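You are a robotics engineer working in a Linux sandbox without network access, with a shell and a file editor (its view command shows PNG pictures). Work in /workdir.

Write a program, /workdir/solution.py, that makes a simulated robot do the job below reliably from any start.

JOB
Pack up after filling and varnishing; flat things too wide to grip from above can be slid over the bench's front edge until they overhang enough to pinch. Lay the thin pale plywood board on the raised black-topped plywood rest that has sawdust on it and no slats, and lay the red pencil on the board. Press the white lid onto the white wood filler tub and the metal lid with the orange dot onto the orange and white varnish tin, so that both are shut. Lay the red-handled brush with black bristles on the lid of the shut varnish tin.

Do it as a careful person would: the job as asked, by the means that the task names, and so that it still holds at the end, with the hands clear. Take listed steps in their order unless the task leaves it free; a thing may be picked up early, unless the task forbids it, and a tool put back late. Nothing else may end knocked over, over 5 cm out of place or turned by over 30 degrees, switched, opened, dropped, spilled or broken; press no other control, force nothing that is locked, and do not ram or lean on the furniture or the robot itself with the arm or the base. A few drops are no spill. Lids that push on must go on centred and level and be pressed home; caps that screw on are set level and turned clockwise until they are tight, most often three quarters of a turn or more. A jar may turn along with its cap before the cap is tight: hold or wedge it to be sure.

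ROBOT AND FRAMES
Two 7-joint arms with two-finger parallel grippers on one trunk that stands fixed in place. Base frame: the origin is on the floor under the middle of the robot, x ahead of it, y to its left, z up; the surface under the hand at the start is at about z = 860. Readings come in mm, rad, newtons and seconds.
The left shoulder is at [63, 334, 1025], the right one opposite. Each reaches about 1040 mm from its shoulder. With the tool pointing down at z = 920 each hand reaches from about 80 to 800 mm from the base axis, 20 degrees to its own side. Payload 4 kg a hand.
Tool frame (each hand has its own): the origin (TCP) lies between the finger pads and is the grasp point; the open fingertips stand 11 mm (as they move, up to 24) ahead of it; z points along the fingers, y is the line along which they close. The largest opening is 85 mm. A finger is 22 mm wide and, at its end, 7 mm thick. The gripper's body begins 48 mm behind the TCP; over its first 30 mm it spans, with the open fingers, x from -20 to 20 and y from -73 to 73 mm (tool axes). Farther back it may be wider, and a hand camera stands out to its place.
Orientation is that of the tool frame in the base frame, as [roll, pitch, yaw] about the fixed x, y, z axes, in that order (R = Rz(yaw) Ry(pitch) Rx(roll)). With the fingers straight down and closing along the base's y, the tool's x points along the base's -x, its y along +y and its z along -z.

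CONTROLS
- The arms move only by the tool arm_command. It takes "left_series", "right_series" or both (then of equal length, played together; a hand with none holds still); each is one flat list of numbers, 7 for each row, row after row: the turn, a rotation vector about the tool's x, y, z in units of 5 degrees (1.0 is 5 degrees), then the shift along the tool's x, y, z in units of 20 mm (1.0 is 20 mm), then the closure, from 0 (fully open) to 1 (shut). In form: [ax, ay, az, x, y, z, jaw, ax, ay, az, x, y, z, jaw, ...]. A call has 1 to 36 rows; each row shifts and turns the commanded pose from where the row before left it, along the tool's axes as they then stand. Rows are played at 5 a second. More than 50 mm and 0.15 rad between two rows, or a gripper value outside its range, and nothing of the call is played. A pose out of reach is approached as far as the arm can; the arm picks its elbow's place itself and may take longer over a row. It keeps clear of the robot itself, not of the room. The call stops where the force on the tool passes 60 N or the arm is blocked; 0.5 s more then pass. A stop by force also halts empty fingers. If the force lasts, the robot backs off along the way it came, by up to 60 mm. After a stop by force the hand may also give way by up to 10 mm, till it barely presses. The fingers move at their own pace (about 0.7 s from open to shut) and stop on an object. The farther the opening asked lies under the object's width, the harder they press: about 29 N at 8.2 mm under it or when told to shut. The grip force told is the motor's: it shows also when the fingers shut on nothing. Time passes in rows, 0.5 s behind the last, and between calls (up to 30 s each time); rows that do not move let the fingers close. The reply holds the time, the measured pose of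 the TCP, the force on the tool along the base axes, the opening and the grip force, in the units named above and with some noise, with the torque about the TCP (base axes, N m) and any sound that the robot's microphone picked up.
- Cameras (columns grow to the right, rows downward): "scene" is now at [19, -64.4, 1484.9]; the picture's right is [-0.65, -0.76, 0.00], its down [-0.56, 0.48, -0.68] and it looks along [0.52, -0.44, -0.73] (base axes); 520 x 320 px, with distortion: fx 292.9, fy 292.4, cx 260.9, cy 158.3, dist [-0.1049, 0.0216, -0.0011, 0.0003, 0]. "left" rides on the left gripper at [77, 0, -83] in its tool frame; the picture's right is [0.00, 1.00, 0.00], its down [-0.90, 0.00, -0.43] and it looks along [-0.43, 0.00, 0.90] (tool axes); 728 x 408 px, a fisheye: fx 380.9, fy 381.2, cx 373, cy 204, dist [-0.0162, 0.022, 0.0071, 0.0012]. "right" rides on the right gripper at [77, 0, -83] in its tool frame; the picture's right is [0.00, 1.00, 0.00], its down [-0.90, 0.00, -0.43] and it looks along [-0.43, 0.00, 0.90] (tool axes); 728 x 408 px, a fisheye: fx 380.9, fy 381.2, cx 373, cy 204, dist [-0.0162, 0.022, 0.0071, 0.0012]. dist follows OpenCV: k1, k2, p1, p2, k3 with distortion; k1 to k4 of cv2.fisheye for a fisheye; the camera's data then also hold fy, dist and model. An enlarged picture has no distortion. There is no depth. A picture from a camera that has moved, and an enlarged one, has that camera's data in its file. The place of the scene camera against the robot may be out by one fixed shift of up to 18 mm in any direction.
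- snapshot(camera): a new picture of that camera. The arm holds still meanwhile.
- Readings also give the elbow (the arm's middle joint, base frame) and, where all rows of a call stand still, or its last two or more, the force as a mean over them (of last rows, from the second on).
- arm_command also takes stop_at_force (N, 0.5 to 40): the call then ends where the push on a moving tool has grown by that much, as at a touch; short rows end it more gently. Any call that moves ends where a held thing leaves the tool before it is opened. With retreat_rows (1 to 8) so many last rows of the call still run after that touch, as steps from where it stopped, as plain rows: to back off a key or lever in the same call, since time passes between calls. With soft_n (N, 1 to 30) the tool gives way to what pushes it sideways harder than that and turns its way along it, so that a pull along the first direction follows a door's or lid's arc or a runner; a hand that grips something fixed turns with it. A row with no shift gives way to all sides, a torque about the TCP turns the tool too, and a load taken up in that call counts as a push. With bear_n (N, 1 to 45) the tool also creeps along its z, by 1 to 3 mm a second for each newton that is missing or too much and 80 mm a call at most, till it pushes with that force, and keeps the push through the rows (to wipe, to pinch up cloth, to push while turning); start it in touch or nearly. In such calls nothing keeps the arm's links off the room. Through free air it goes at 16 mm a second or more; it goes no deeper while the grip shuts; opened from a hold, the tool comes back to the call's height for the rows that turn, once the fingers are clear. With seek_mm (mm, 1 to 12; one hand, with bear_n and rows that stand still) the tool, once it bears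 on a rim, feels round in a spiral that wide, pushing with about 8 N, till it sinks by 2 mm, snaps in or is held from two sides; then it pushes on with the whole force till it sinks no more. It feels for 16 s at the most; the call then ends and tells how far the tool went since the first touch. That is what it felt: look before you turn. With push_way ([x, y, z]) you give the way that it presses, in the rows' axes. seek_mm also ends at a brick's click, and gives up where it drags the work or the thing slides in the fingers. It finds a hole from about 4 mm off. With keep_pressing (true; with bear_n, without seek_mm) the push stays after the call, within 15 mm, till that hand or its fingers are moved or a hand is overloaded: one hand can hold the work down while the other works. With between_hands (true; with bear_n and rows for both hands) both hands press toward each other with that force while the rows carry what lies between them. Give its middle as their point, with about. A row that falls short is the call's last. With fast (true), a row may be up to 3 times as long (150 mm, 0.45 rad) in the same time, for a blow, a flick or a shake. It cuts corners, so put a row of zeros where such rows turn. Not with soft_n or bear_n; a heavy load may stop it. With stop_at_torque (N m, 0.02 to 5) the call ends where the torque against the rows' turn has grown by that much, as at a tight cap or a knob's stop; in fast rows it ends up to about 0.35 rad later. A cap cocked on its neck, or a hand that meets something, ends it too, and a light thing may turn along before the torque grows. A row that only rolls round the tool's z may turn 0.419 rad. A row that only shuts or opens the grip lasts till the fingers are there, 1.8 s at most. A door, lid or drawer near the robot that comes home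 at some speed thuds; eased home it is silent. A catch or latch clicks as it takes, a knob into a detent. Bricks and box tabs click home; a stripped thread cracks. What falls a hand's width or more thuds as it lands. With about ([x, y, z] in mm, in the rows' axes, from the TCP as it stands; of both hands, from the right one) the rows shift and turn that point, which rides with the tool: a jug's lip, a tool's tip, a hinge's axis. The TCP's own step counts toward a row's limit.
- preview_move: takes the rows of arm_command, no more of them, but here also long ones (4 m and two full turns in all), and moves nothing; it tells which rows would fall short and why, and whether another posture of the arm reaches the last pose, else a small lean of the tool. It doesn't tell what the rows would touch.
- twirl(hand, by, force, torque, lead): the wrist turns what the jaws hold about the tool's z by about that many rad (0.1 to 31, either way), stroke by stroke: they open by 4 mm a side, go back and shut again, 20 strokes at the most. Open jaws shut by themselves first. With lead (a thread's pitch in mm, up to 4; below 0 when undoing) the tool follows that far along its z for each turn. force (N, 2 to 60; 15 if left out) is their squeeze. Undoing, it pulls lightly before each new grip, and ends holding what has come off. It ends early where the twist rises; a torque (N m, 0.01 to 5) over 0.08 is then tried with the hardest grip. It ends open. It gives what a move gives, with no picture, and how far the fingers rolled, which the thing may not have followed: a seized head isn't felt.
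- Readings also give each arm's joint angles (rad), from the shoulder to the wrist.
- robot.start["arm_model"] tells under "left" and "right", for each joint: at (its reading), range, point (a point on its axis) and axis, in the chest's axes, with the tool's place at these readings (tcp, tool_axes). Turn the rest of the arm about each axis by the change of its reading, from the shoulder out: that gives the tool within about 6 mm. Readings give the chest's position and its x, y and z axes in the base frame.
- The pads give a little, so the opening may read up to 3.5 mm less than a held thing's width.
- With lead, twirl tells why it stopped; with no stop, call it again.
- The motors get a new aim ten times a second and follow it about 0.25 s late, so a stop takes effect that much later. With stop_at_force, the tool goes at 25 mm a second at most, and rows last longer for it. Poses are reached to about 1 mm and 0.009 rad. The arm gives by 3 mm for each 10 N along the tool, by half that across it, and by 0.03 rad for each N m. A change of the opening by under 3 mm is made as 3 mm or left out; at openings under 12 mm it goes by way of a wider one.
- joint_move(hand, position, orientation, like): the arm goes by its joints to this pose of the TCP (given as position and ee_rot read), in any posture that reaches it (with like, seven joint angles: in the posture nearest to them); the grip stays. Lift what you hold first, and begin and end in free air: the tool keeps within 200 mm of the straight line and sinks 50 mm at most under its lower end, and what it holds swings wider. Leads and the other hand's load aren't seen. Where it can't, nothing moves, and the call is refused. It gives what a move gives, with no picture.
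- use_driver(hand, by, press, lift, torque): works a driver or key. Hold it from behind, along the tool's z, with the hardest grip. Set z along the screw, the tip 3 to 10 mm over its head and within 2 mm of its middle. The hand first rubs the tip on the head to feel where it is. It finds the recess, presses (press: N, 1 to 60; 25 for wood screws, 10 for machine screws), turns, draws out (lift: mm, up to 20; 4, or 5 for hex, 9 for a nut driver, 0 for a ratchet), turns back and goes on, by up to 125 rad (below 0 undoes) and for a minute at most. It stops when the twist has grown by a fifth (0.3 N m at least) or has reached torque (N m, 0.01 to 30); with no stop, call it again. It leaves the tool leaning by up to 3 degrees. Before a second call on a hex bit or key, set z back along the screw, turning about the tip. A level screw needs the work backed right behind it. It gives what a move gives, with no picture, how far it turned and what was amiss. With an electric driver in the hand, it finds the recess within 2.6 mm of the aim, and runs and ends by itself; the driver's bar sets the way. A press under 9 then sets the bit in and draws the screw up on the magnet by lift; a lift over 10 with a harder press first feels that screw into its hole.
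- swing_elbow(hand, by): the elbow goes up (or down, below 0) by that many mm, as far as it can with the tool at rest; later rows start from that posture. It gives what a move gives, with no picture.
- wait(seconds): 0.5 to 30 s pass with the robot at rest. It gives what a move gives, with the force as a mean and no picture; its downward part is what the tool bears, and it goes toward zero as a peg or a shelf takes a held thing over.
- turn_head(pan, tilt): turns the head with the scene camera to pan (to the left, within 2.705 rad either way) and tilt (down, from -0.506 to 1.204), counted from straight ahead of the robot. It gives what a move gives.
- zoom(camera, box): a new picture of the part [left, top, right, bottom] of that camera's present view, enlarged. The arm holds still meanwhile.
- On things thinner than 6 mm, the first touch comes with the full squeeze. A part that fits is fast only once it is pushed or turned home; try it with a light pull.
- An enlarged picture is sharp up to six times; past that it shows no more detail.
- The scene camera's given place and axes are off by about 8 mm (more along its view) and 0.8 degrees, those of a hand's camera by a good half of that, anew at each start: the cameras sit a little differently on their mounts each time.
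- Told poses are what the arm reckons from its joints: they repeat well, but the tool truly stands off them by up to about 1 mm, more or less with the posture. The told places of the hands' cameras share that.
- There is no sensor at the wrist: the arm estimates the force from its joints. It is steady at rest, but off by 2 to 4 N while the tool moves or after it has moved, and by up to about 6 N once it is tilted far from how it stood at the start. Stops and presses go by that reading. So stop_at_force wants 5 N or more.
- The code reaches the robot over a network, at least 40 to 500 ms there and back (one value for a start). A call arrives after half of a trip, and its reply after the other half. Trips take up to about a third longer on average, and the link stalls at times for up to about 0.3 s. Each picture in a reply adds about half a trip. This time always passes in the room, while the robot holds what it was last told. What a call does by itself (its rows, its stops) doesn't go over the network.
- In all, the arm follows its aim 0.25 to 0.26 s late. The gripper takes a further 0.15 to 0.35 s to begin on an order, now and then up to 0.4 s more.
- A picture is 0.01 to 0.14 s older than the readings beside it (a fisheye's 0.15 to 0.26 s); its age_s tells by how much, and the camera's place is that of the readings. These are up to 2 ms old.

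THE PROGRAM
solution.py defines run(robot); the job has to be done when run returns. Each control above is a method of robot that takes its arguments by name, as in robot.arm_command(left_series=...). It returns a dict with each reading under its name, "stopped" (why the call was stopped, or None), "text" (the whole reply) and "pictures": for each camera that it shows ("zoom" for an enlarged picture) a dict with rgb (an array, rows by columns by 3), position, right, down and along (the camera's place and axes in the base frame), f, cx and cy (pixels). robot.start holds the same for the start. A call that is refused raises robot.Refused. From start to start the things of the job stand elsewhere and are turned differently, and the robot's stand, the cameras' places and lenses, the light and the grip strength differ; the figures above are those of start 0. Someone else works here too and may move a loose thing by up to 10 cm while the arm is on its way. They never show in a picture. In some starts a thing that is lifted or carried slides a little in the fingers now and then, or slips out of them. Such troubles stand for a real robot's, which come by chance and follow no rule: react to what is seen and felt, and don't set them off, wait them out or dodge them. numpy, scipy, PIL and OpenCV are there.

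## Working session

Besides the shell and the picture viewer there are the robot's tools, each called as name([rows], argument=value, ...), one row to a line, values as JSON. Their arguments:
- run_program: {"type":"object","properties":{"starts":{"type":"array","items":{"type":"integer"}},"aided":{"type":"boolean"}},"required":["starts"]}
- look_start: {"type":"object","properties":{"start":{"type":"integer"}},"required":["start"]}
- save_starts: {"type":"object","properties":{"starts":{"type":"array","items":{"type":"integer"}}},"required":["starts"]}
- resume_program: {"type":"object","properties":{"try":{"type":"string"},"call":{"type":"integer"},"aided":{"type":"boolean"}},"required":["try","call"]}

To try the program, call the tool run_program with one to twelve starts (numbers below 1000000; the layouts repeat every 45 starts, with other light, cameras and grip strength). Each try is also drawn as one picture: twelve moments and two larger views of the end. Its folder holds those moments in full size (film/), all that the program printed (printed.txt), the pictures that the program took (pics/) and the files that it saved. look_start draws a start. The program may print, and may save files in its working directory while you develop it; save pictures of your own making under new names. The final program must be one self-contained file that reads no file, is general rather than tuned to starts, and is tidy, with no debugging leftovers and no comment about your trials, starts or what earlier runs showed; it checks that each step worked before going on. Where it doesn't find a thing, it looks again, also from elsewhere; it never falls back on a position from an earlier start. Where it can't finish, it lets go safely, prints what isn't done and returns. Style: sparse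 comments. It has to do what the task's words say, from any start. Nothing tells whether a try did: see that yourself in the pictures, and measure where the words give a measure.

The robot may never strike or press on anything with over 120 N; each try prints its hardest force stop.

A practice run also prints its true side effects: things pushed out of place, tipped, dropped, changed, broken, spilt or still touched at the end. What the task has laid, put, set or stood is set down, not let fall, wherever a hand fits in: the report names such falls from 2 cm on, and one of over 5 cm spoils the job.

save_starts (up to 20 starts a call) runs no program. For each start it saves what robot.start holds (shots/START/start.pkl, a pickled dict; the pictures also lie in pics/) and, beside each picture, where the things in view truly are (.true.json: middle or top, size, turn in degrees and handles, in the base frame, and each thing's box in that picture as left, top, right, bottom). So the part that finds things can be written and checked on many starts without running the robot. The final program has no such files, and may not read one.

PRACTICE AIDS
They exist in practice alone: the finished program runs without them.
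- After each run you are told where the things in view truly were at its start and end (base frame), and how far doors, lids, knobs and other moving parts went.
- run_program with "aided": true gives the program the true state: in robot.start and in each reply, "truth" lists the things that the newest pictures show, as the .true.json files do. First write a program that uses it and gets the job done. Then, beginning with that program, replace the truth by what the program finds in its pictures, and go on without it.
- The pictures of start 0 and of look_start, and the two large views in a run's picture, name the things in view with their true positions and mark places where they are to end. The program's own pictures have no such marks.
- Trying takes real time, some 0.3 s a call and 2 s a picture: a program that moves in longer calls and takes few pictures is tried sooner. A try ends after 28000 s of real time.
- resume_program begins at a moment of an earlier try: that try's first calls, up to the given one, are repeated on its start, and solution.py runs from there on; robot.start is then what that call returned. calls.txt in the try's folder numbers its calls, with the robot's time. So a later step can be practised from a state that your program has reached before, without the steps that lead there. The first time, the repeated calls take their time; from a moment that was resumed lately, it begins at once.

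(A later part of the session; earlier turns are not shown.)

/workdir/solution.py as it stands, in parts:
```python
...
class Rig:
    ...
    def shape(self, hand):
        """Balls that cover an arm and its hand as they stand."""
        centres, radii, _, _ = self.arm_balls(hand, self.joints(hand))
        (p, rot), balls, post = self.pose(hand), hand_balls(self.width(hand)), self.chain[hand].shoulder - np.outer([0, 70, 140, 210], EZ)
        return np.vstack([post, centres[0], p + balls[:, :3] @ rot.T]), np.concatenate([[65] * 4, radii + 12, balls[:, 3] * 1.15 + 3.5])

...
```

View /tmp/end037.png

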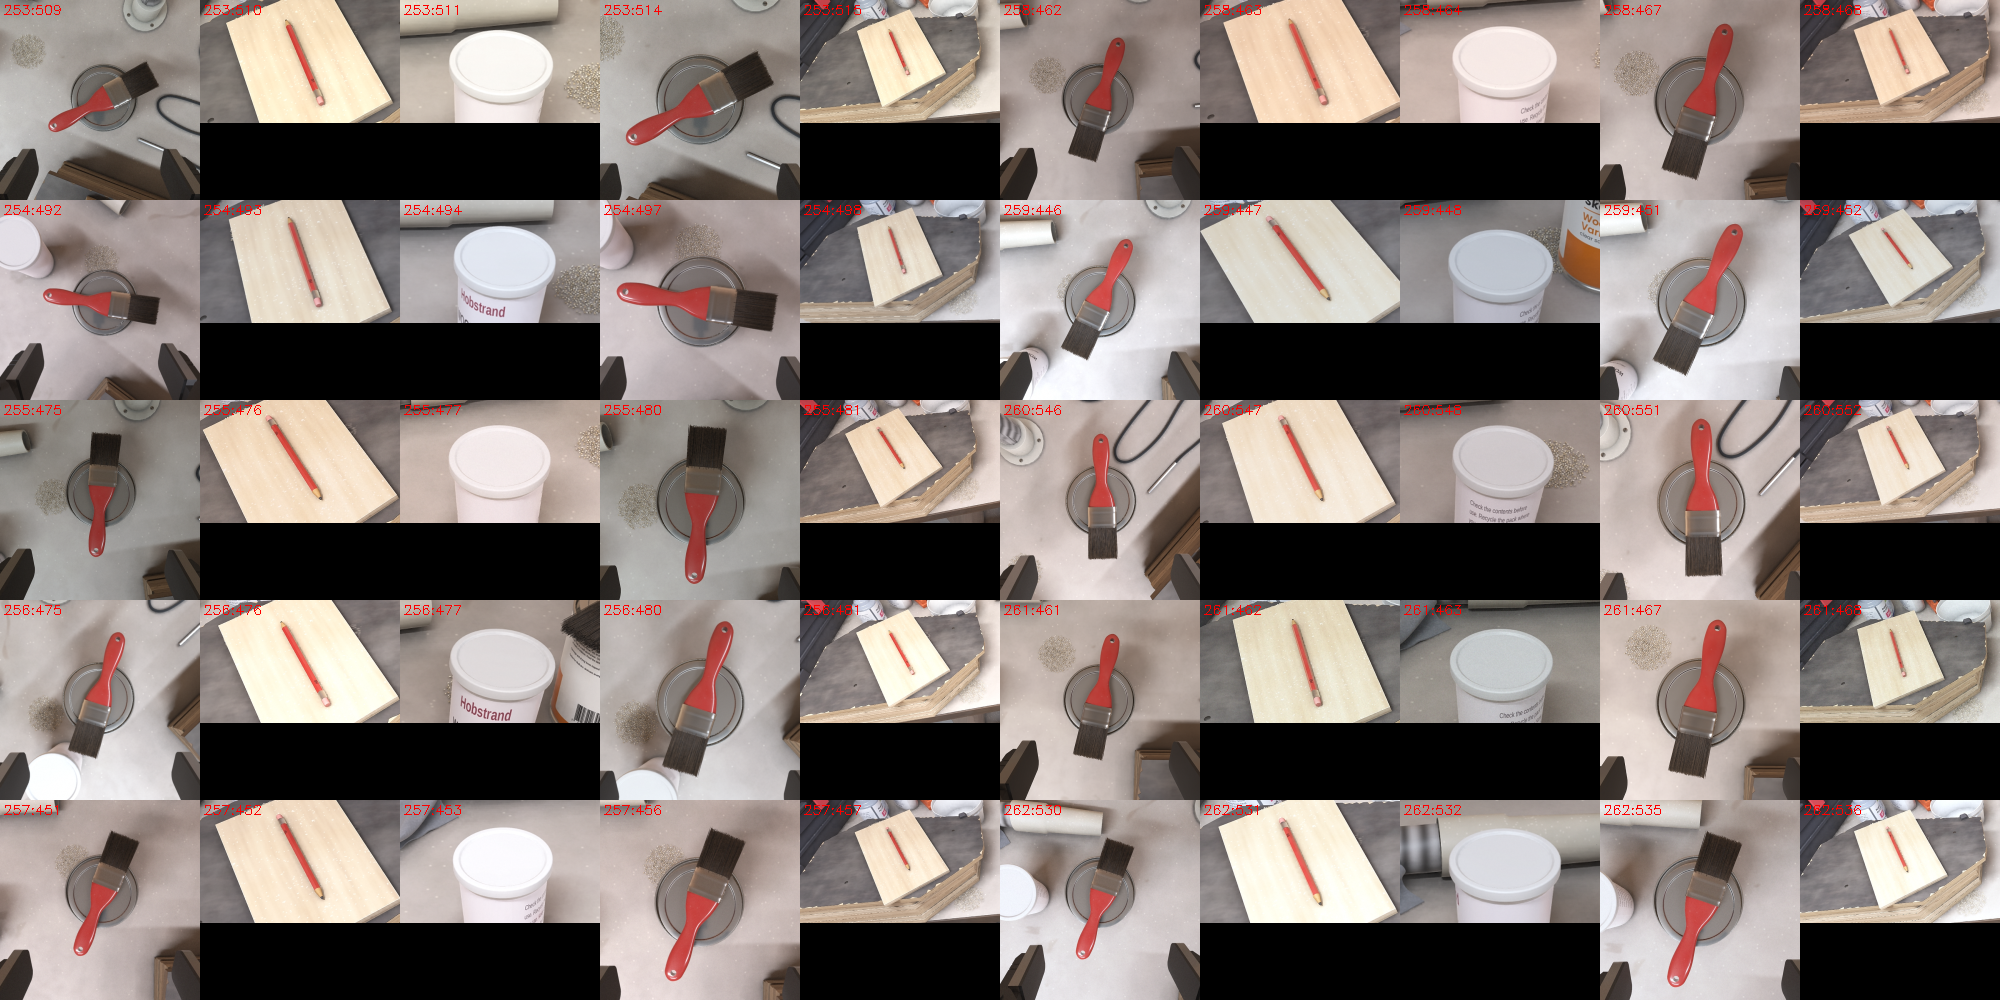

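```bash
cd /workdir; sed -n 1575,1738p solution.py; python - <<'E'
import cv2,glob,numpy as np
T=[]
for s in range(253,263):
    z=sorted(glob.glob(f'runs/037_start{s}/pics/*_zoom.png'))[-2]
    im=cv2.imread(z); h,w=im.shape[:2]; im=im[int(.22*h):int(.78*h),int(.22*w):int(.78*w)]
    im=cv2.resize(im,(390,390),interpolation=cv2.INTER_CUBIC); cv2.putText(im,str(s),(3,18),0,.6,(0,0,255),2); T.append(im)
cv2.imwrite('/tmp/tins037.png',np.vstack([np.hstack(T[:5]),np.hstack(T[5:])]))
E
head -5 runs/037_start262/calls.txt | cut -c1-250; grep -ci click runs/037_start*/calls.txt
```

```text
        rig.move(hand, way_out(lay)[1:])

    def crook_pushes(self, lid, pot, firm=True):
        """Ways to push a lid to the middle of its pot between two fingers, with their costs.

        The thin lid is no wider than its full tin, which must not be jogged: the fingers' edges slant over the lid
        and, unless the push is a firm one, end above the tin's rim.
        """
        offset, opening, thin = norm(pot.xy - lid.xy), lid.radius, lid.radius < pot.radius
        nest, tip = np.sqrt(lid.radius ** 2 - (opening / 2) ** 2), tip_length(opening)
        depth = 2.2 + firm * (9 if offset < 12 else 2) if thin else 14.5
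        for turn, slant in itertools.product(np.radians(np.arange(-176, 180, 11 if offset > 8 else 22)), (0.48, 0.25) if thin else (0., 0.28)):
            # Friction lets the crook make up for only a small part of an offset to the side.
            left_over = offset * np.interp(abs(turn), [0.32, 1.3], [0, 1])
            if left_over > 3:
                continue
            yaw = bearing(pot.xy - lid.xy) + turn
            ahead, overshoot = at(heading(yaw), 0.), 3 * slant - 1 + 1.2 * (depth > 5) if thin else 3.5 + 2.5 * firm
            holds = [(0., downward(yaw + np.pi, slant - np.pi / 2), [depth - 11, 0., tip])]
            holds += [(0.2, downward(yaw + np.pi * (side > 0), side * slant), [11. * side, 0., tip - depth]) for side in (1, -1) if side * slant < 0.4]
            for cost, rot, at_rim in holds:
                home = (at(pot.xy, pot.top + thin * lid.height) - rot @ at_rim, rot)
                first, last = shifted(home, -(nest + offset + 16) * ahead), shifted(home, (overshoot - nest) * ahead)
                off = shifted(last, -14 * ahead)
                poses = [shifted(first, 55 * EZ), first, last, off, shifted(off, 55 * EZ)]
                cost += abs(np.sin(turn)) * offset / 20 + left_over / 4 + (1 - 2 * slant if thin else slant)
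                yield cost + hand_cost(poses[:3], opening, self.solids(lid.kind, pot.kind)), poses

    def centre_lid(self, lid, pot, firm):
        plan = self.begin(Option(cost + 0.8 * (hand != self.hand), hand, poses, lid.radius)
                          for cost, poses in self.crook_pushes(lid, pot, firm) for hand in HANDS)
        rig, hand = self.rig, plan.hand
        hover, first, last, off, above = plan.poses
        if self.has_moved(lid, 10.):
            raise Moved(lid.kind)
        rig.move(hand, [shifted(first, 30 * EZ)], exact=True)
        if rig.play(hand, [first], 5., stop_at_force=7.) or self.has_moved(lid, 10.):
            self.give_up(hover, Moved(lid.kind))
        rig.play(hand, [last], 2.5, stop_at_force=10.)
        self.expect(lid.moved(pot.xy, base=pot.top - SKIRT[lid.kind]))
        rig.move(hand, [off], 3.)
        rig.move(hand, [above])

    def press_lid(self, lid, pot):
        """Presses on the lid's middle and listens for it to snap home."""
        options = []
        for hand in HANDS:
            for lean, turn, rot in stances(self.rig.chain[hand].shoulder, lid.xy, (0.5, 0.9, 1.25)):
                on = (at(lid.xy, pot.top) - lowest_tip(rot, 20.), rot)
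                poses = [shifted(on, 60 * EZ), shifted(on, -8 * EZ)]
                cost = 0.3 * np.sin(2 * lean) + 0.02 * turn + 0.8 * (hand != self.hand)
                options.append(Option(cost, hand, poses, 20., add_hand_cost, near=self.solids(lid.kind, pot.kind)))
        plan = self.begin(options)
        rig, hand, hover = self.rig, plan.hand, plan.poses[0]
        rig.move(hand, [shifted(hover, -40 * EZ)], exact=True)
        if self.has_moved(lid, 8.):
            self.give_up(hover, Moved(lid.kind))
        if rig.touch(hand, -26 * EZ):
            rig.play(hand, [shifted(rig.aim[hand], -14 * EZ)], 0.4, stop_at_force=30.)
            rig.play(hand, [], still=8, bear_n=28., push_way=(-EZ @ hover[1]).tolist())
            rig.play(hand, [shifted(rig.pose(hand), 4 * EZ)], 1.5)
        try:
            rig.move(hand, [hover], 15.)
        finally:
            if 'snap' in rig.heard or 'click' in rig.heard:
                self.snapped.add(pot.kind)

    def lay_board(self):
        board = self.find('board')
        if board.base < REST_Z - 20:
            self.pinch_and_set(board, self.rest)
            board = self.find('board')
        if lies_on(board, self.rest, 250) and not lies_on(board, self.rest, 15):
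            self.drag([board, board.moved(self.rest.xy)])

    def lay_pencil(self):
        def goals_for(pencil):
            board = self.things['board']
            first = wrap(2 * (board.yaw - pencil.yaw)) / 2
            turns = [(abs(skew), first + half + skew) for half in (0, np.pi, -np.pi) for skew in (0, 0.25, -0.25, 0.5, -0.5)]
            return [(0.6 * skew + 0.05 * abs(turn), pencil.moved(board.xy, pencil.yaw + turn, board.top))
                    for skew, turn in turns if abs(turn) < 3]

        self.bring(self.find('pencil'), goals_for, self.things['board'])

    def shut(self, kind):
        self.snapped.discard(kind)
        lid, pot = self.find(LID_OF[kind]), self.find(kind)
        self.rig.heard, again = '', lies_on(lid, pot, pot.radius + 10)
        if not again:
            self.pinch_and_set(lid, pot)
            lid, pot = self.things[lid.kind], self.things[kind]
        try:
            self.centre_lid(lid, pot, again)
        except OutOfReach:
            self.drag([lid, lid.moved(pot.xy)])
        self.press_lid(self.things[lid.kind], pot)

    def lay_brush(self):
        def goals_for(brush):
            lid = self.things['metal lid']
            return [(0.05 * abs(turn), brush.moved(lid.xy - 6 * heading(brush.yaw + turn), brush.yaw + turn, lid.top))
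                    for turn in np.radians(np.arange(-170, 171, 20))]

        self.bring(self.find('brush'), goals_for, self.things['metal lid'])

    def is_on(self, kind, support, within):
        return kind not in self.unsure and support is not None and lies_on(self.things[kind], support, within)

    def missing(self):
        """The steps that are not done, in their order."""
        board, pencil, tub, tin, lid = map(self.things.get, ('board', 'pencil', 'tub', 'tin', 'metal lid'))
        steps = [('lay the board on the rest', self.lay_board, self.is_on('board', self.rest, 25)),
                 ('lay the pencil on the board', self.lay_pencil,
                  self.is_on('pencil', board, 60) and board.flat_distance(pencil.outline()).max() < 0),
                 ('shut the filler tub', lambda: self.shut('tub'), 'tub' in self.snapped and self.is_on('white lid', tub, 8)),
                 ('shut the varnish tin', lambda: self.shut('tin'), 'tin' in self.snapped and self.is_on('metal lid', tin, 8)),
                 ('lay the brush on the tin', self.lay_brush, self.is_on('brush', lid, 25))]
        return [(name, step) for name, step, done in steps if not done]

    def let_go(self):
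        """Feels back along the way it came with what is still held, and puts that down where it was taken."""
        rig, hand, plan, self.carrying = self.rig, self.hand, self.carrying, None
        if plan and rig.width(hand) > 0.8:
            take = plan.poses[1]
            way = dense([shifted(take, 20 * EZ)] + plan.poses[2:7 if plan.thing.kind in PINCH else 4])
            for rise in (0, 30, 60):
                here = int(np.argmin([norm(p - rig.pose(hand)[0]) for p, _ in way]))
                back = [(at(rig.aim[hand][0], way[here][0][2]), rig.aim[hand][1])] + way[here::-1]
                if not rig.play(hand, [shifted(pose, rise * EZ) for pose in back], stop_at_force=10.):
                    break
            rig.touch(hand, (take[0][2] - rig.aim[hand][0][2]) * EZ, 7.)
            self.release(plan.opening, plan.thing)
            rig.play(hand, [shifted(rig.aim[hand], plan.poses[0][0] - take[0])], 10.)
        elif plan or rig.reading['stopped']:
            rig.grip(hand, max(rig.opening[hand], 20.))

    def work(self):
        """Looks at how things stand and does the first step that is missing, until none is."""
        tries, problem = collections.Counter(), Trouble('it did not come out right')
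        while max(tries.values(), default=0) < 10:
            name = 'look'
            try:
                self.refresh()
                if not self.missing():
                    return
                name, step = self.missing()[0]
                step()
            except (Trouble, self.robot.Refused) as trouble:
                problem = trouble
                self.let_go()
            tries[name] += 1 + 3 * (name == 'look')
        raise problem


def run(robot):
    job = Job(robot)
    try:
        job.survey()
        job.work()
    except (Trouble, robot.Refused) as problem:
        print(f'Not done: {", ".join(name for name, _ in job.missing())} ({problem}).')
    with contextlib.suppress(Trouble, robot.Refused):
        job.clear_hands()
1 1.2 s turn_head
2 1.5 s snapshot
3 5.2 s joint_move
4 8.1 s joint_move
5 11.2 s joint_move
runs/037_start253/calls.txt:0
runs/037_start254/calls.txt:0
runs/037_start255/calls.txt:0
runs/037_start256/calls.txt:0
runs/037_start257/calls.txt:0
runs/037_start258/calls.txt:0
runs/037_start259/calls.txt:0
runs/037_start260/calls.txt:0
runs/037_start261/calls.txt:0
runs/037_start262/calls.txt:0
```

View /tmp/tins037.png

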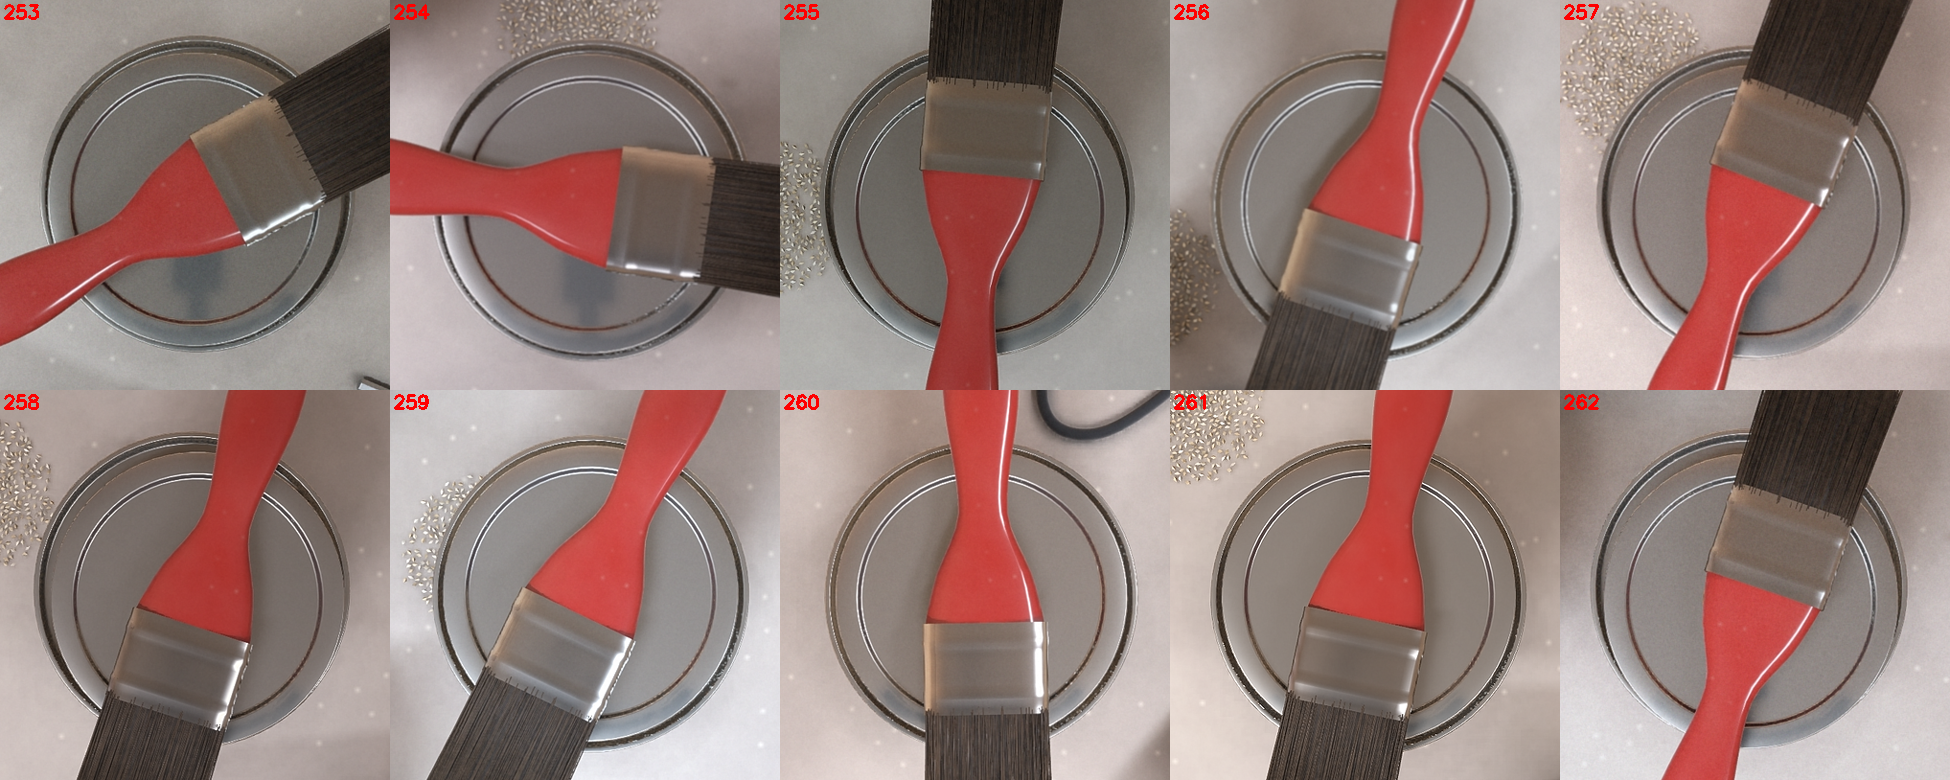

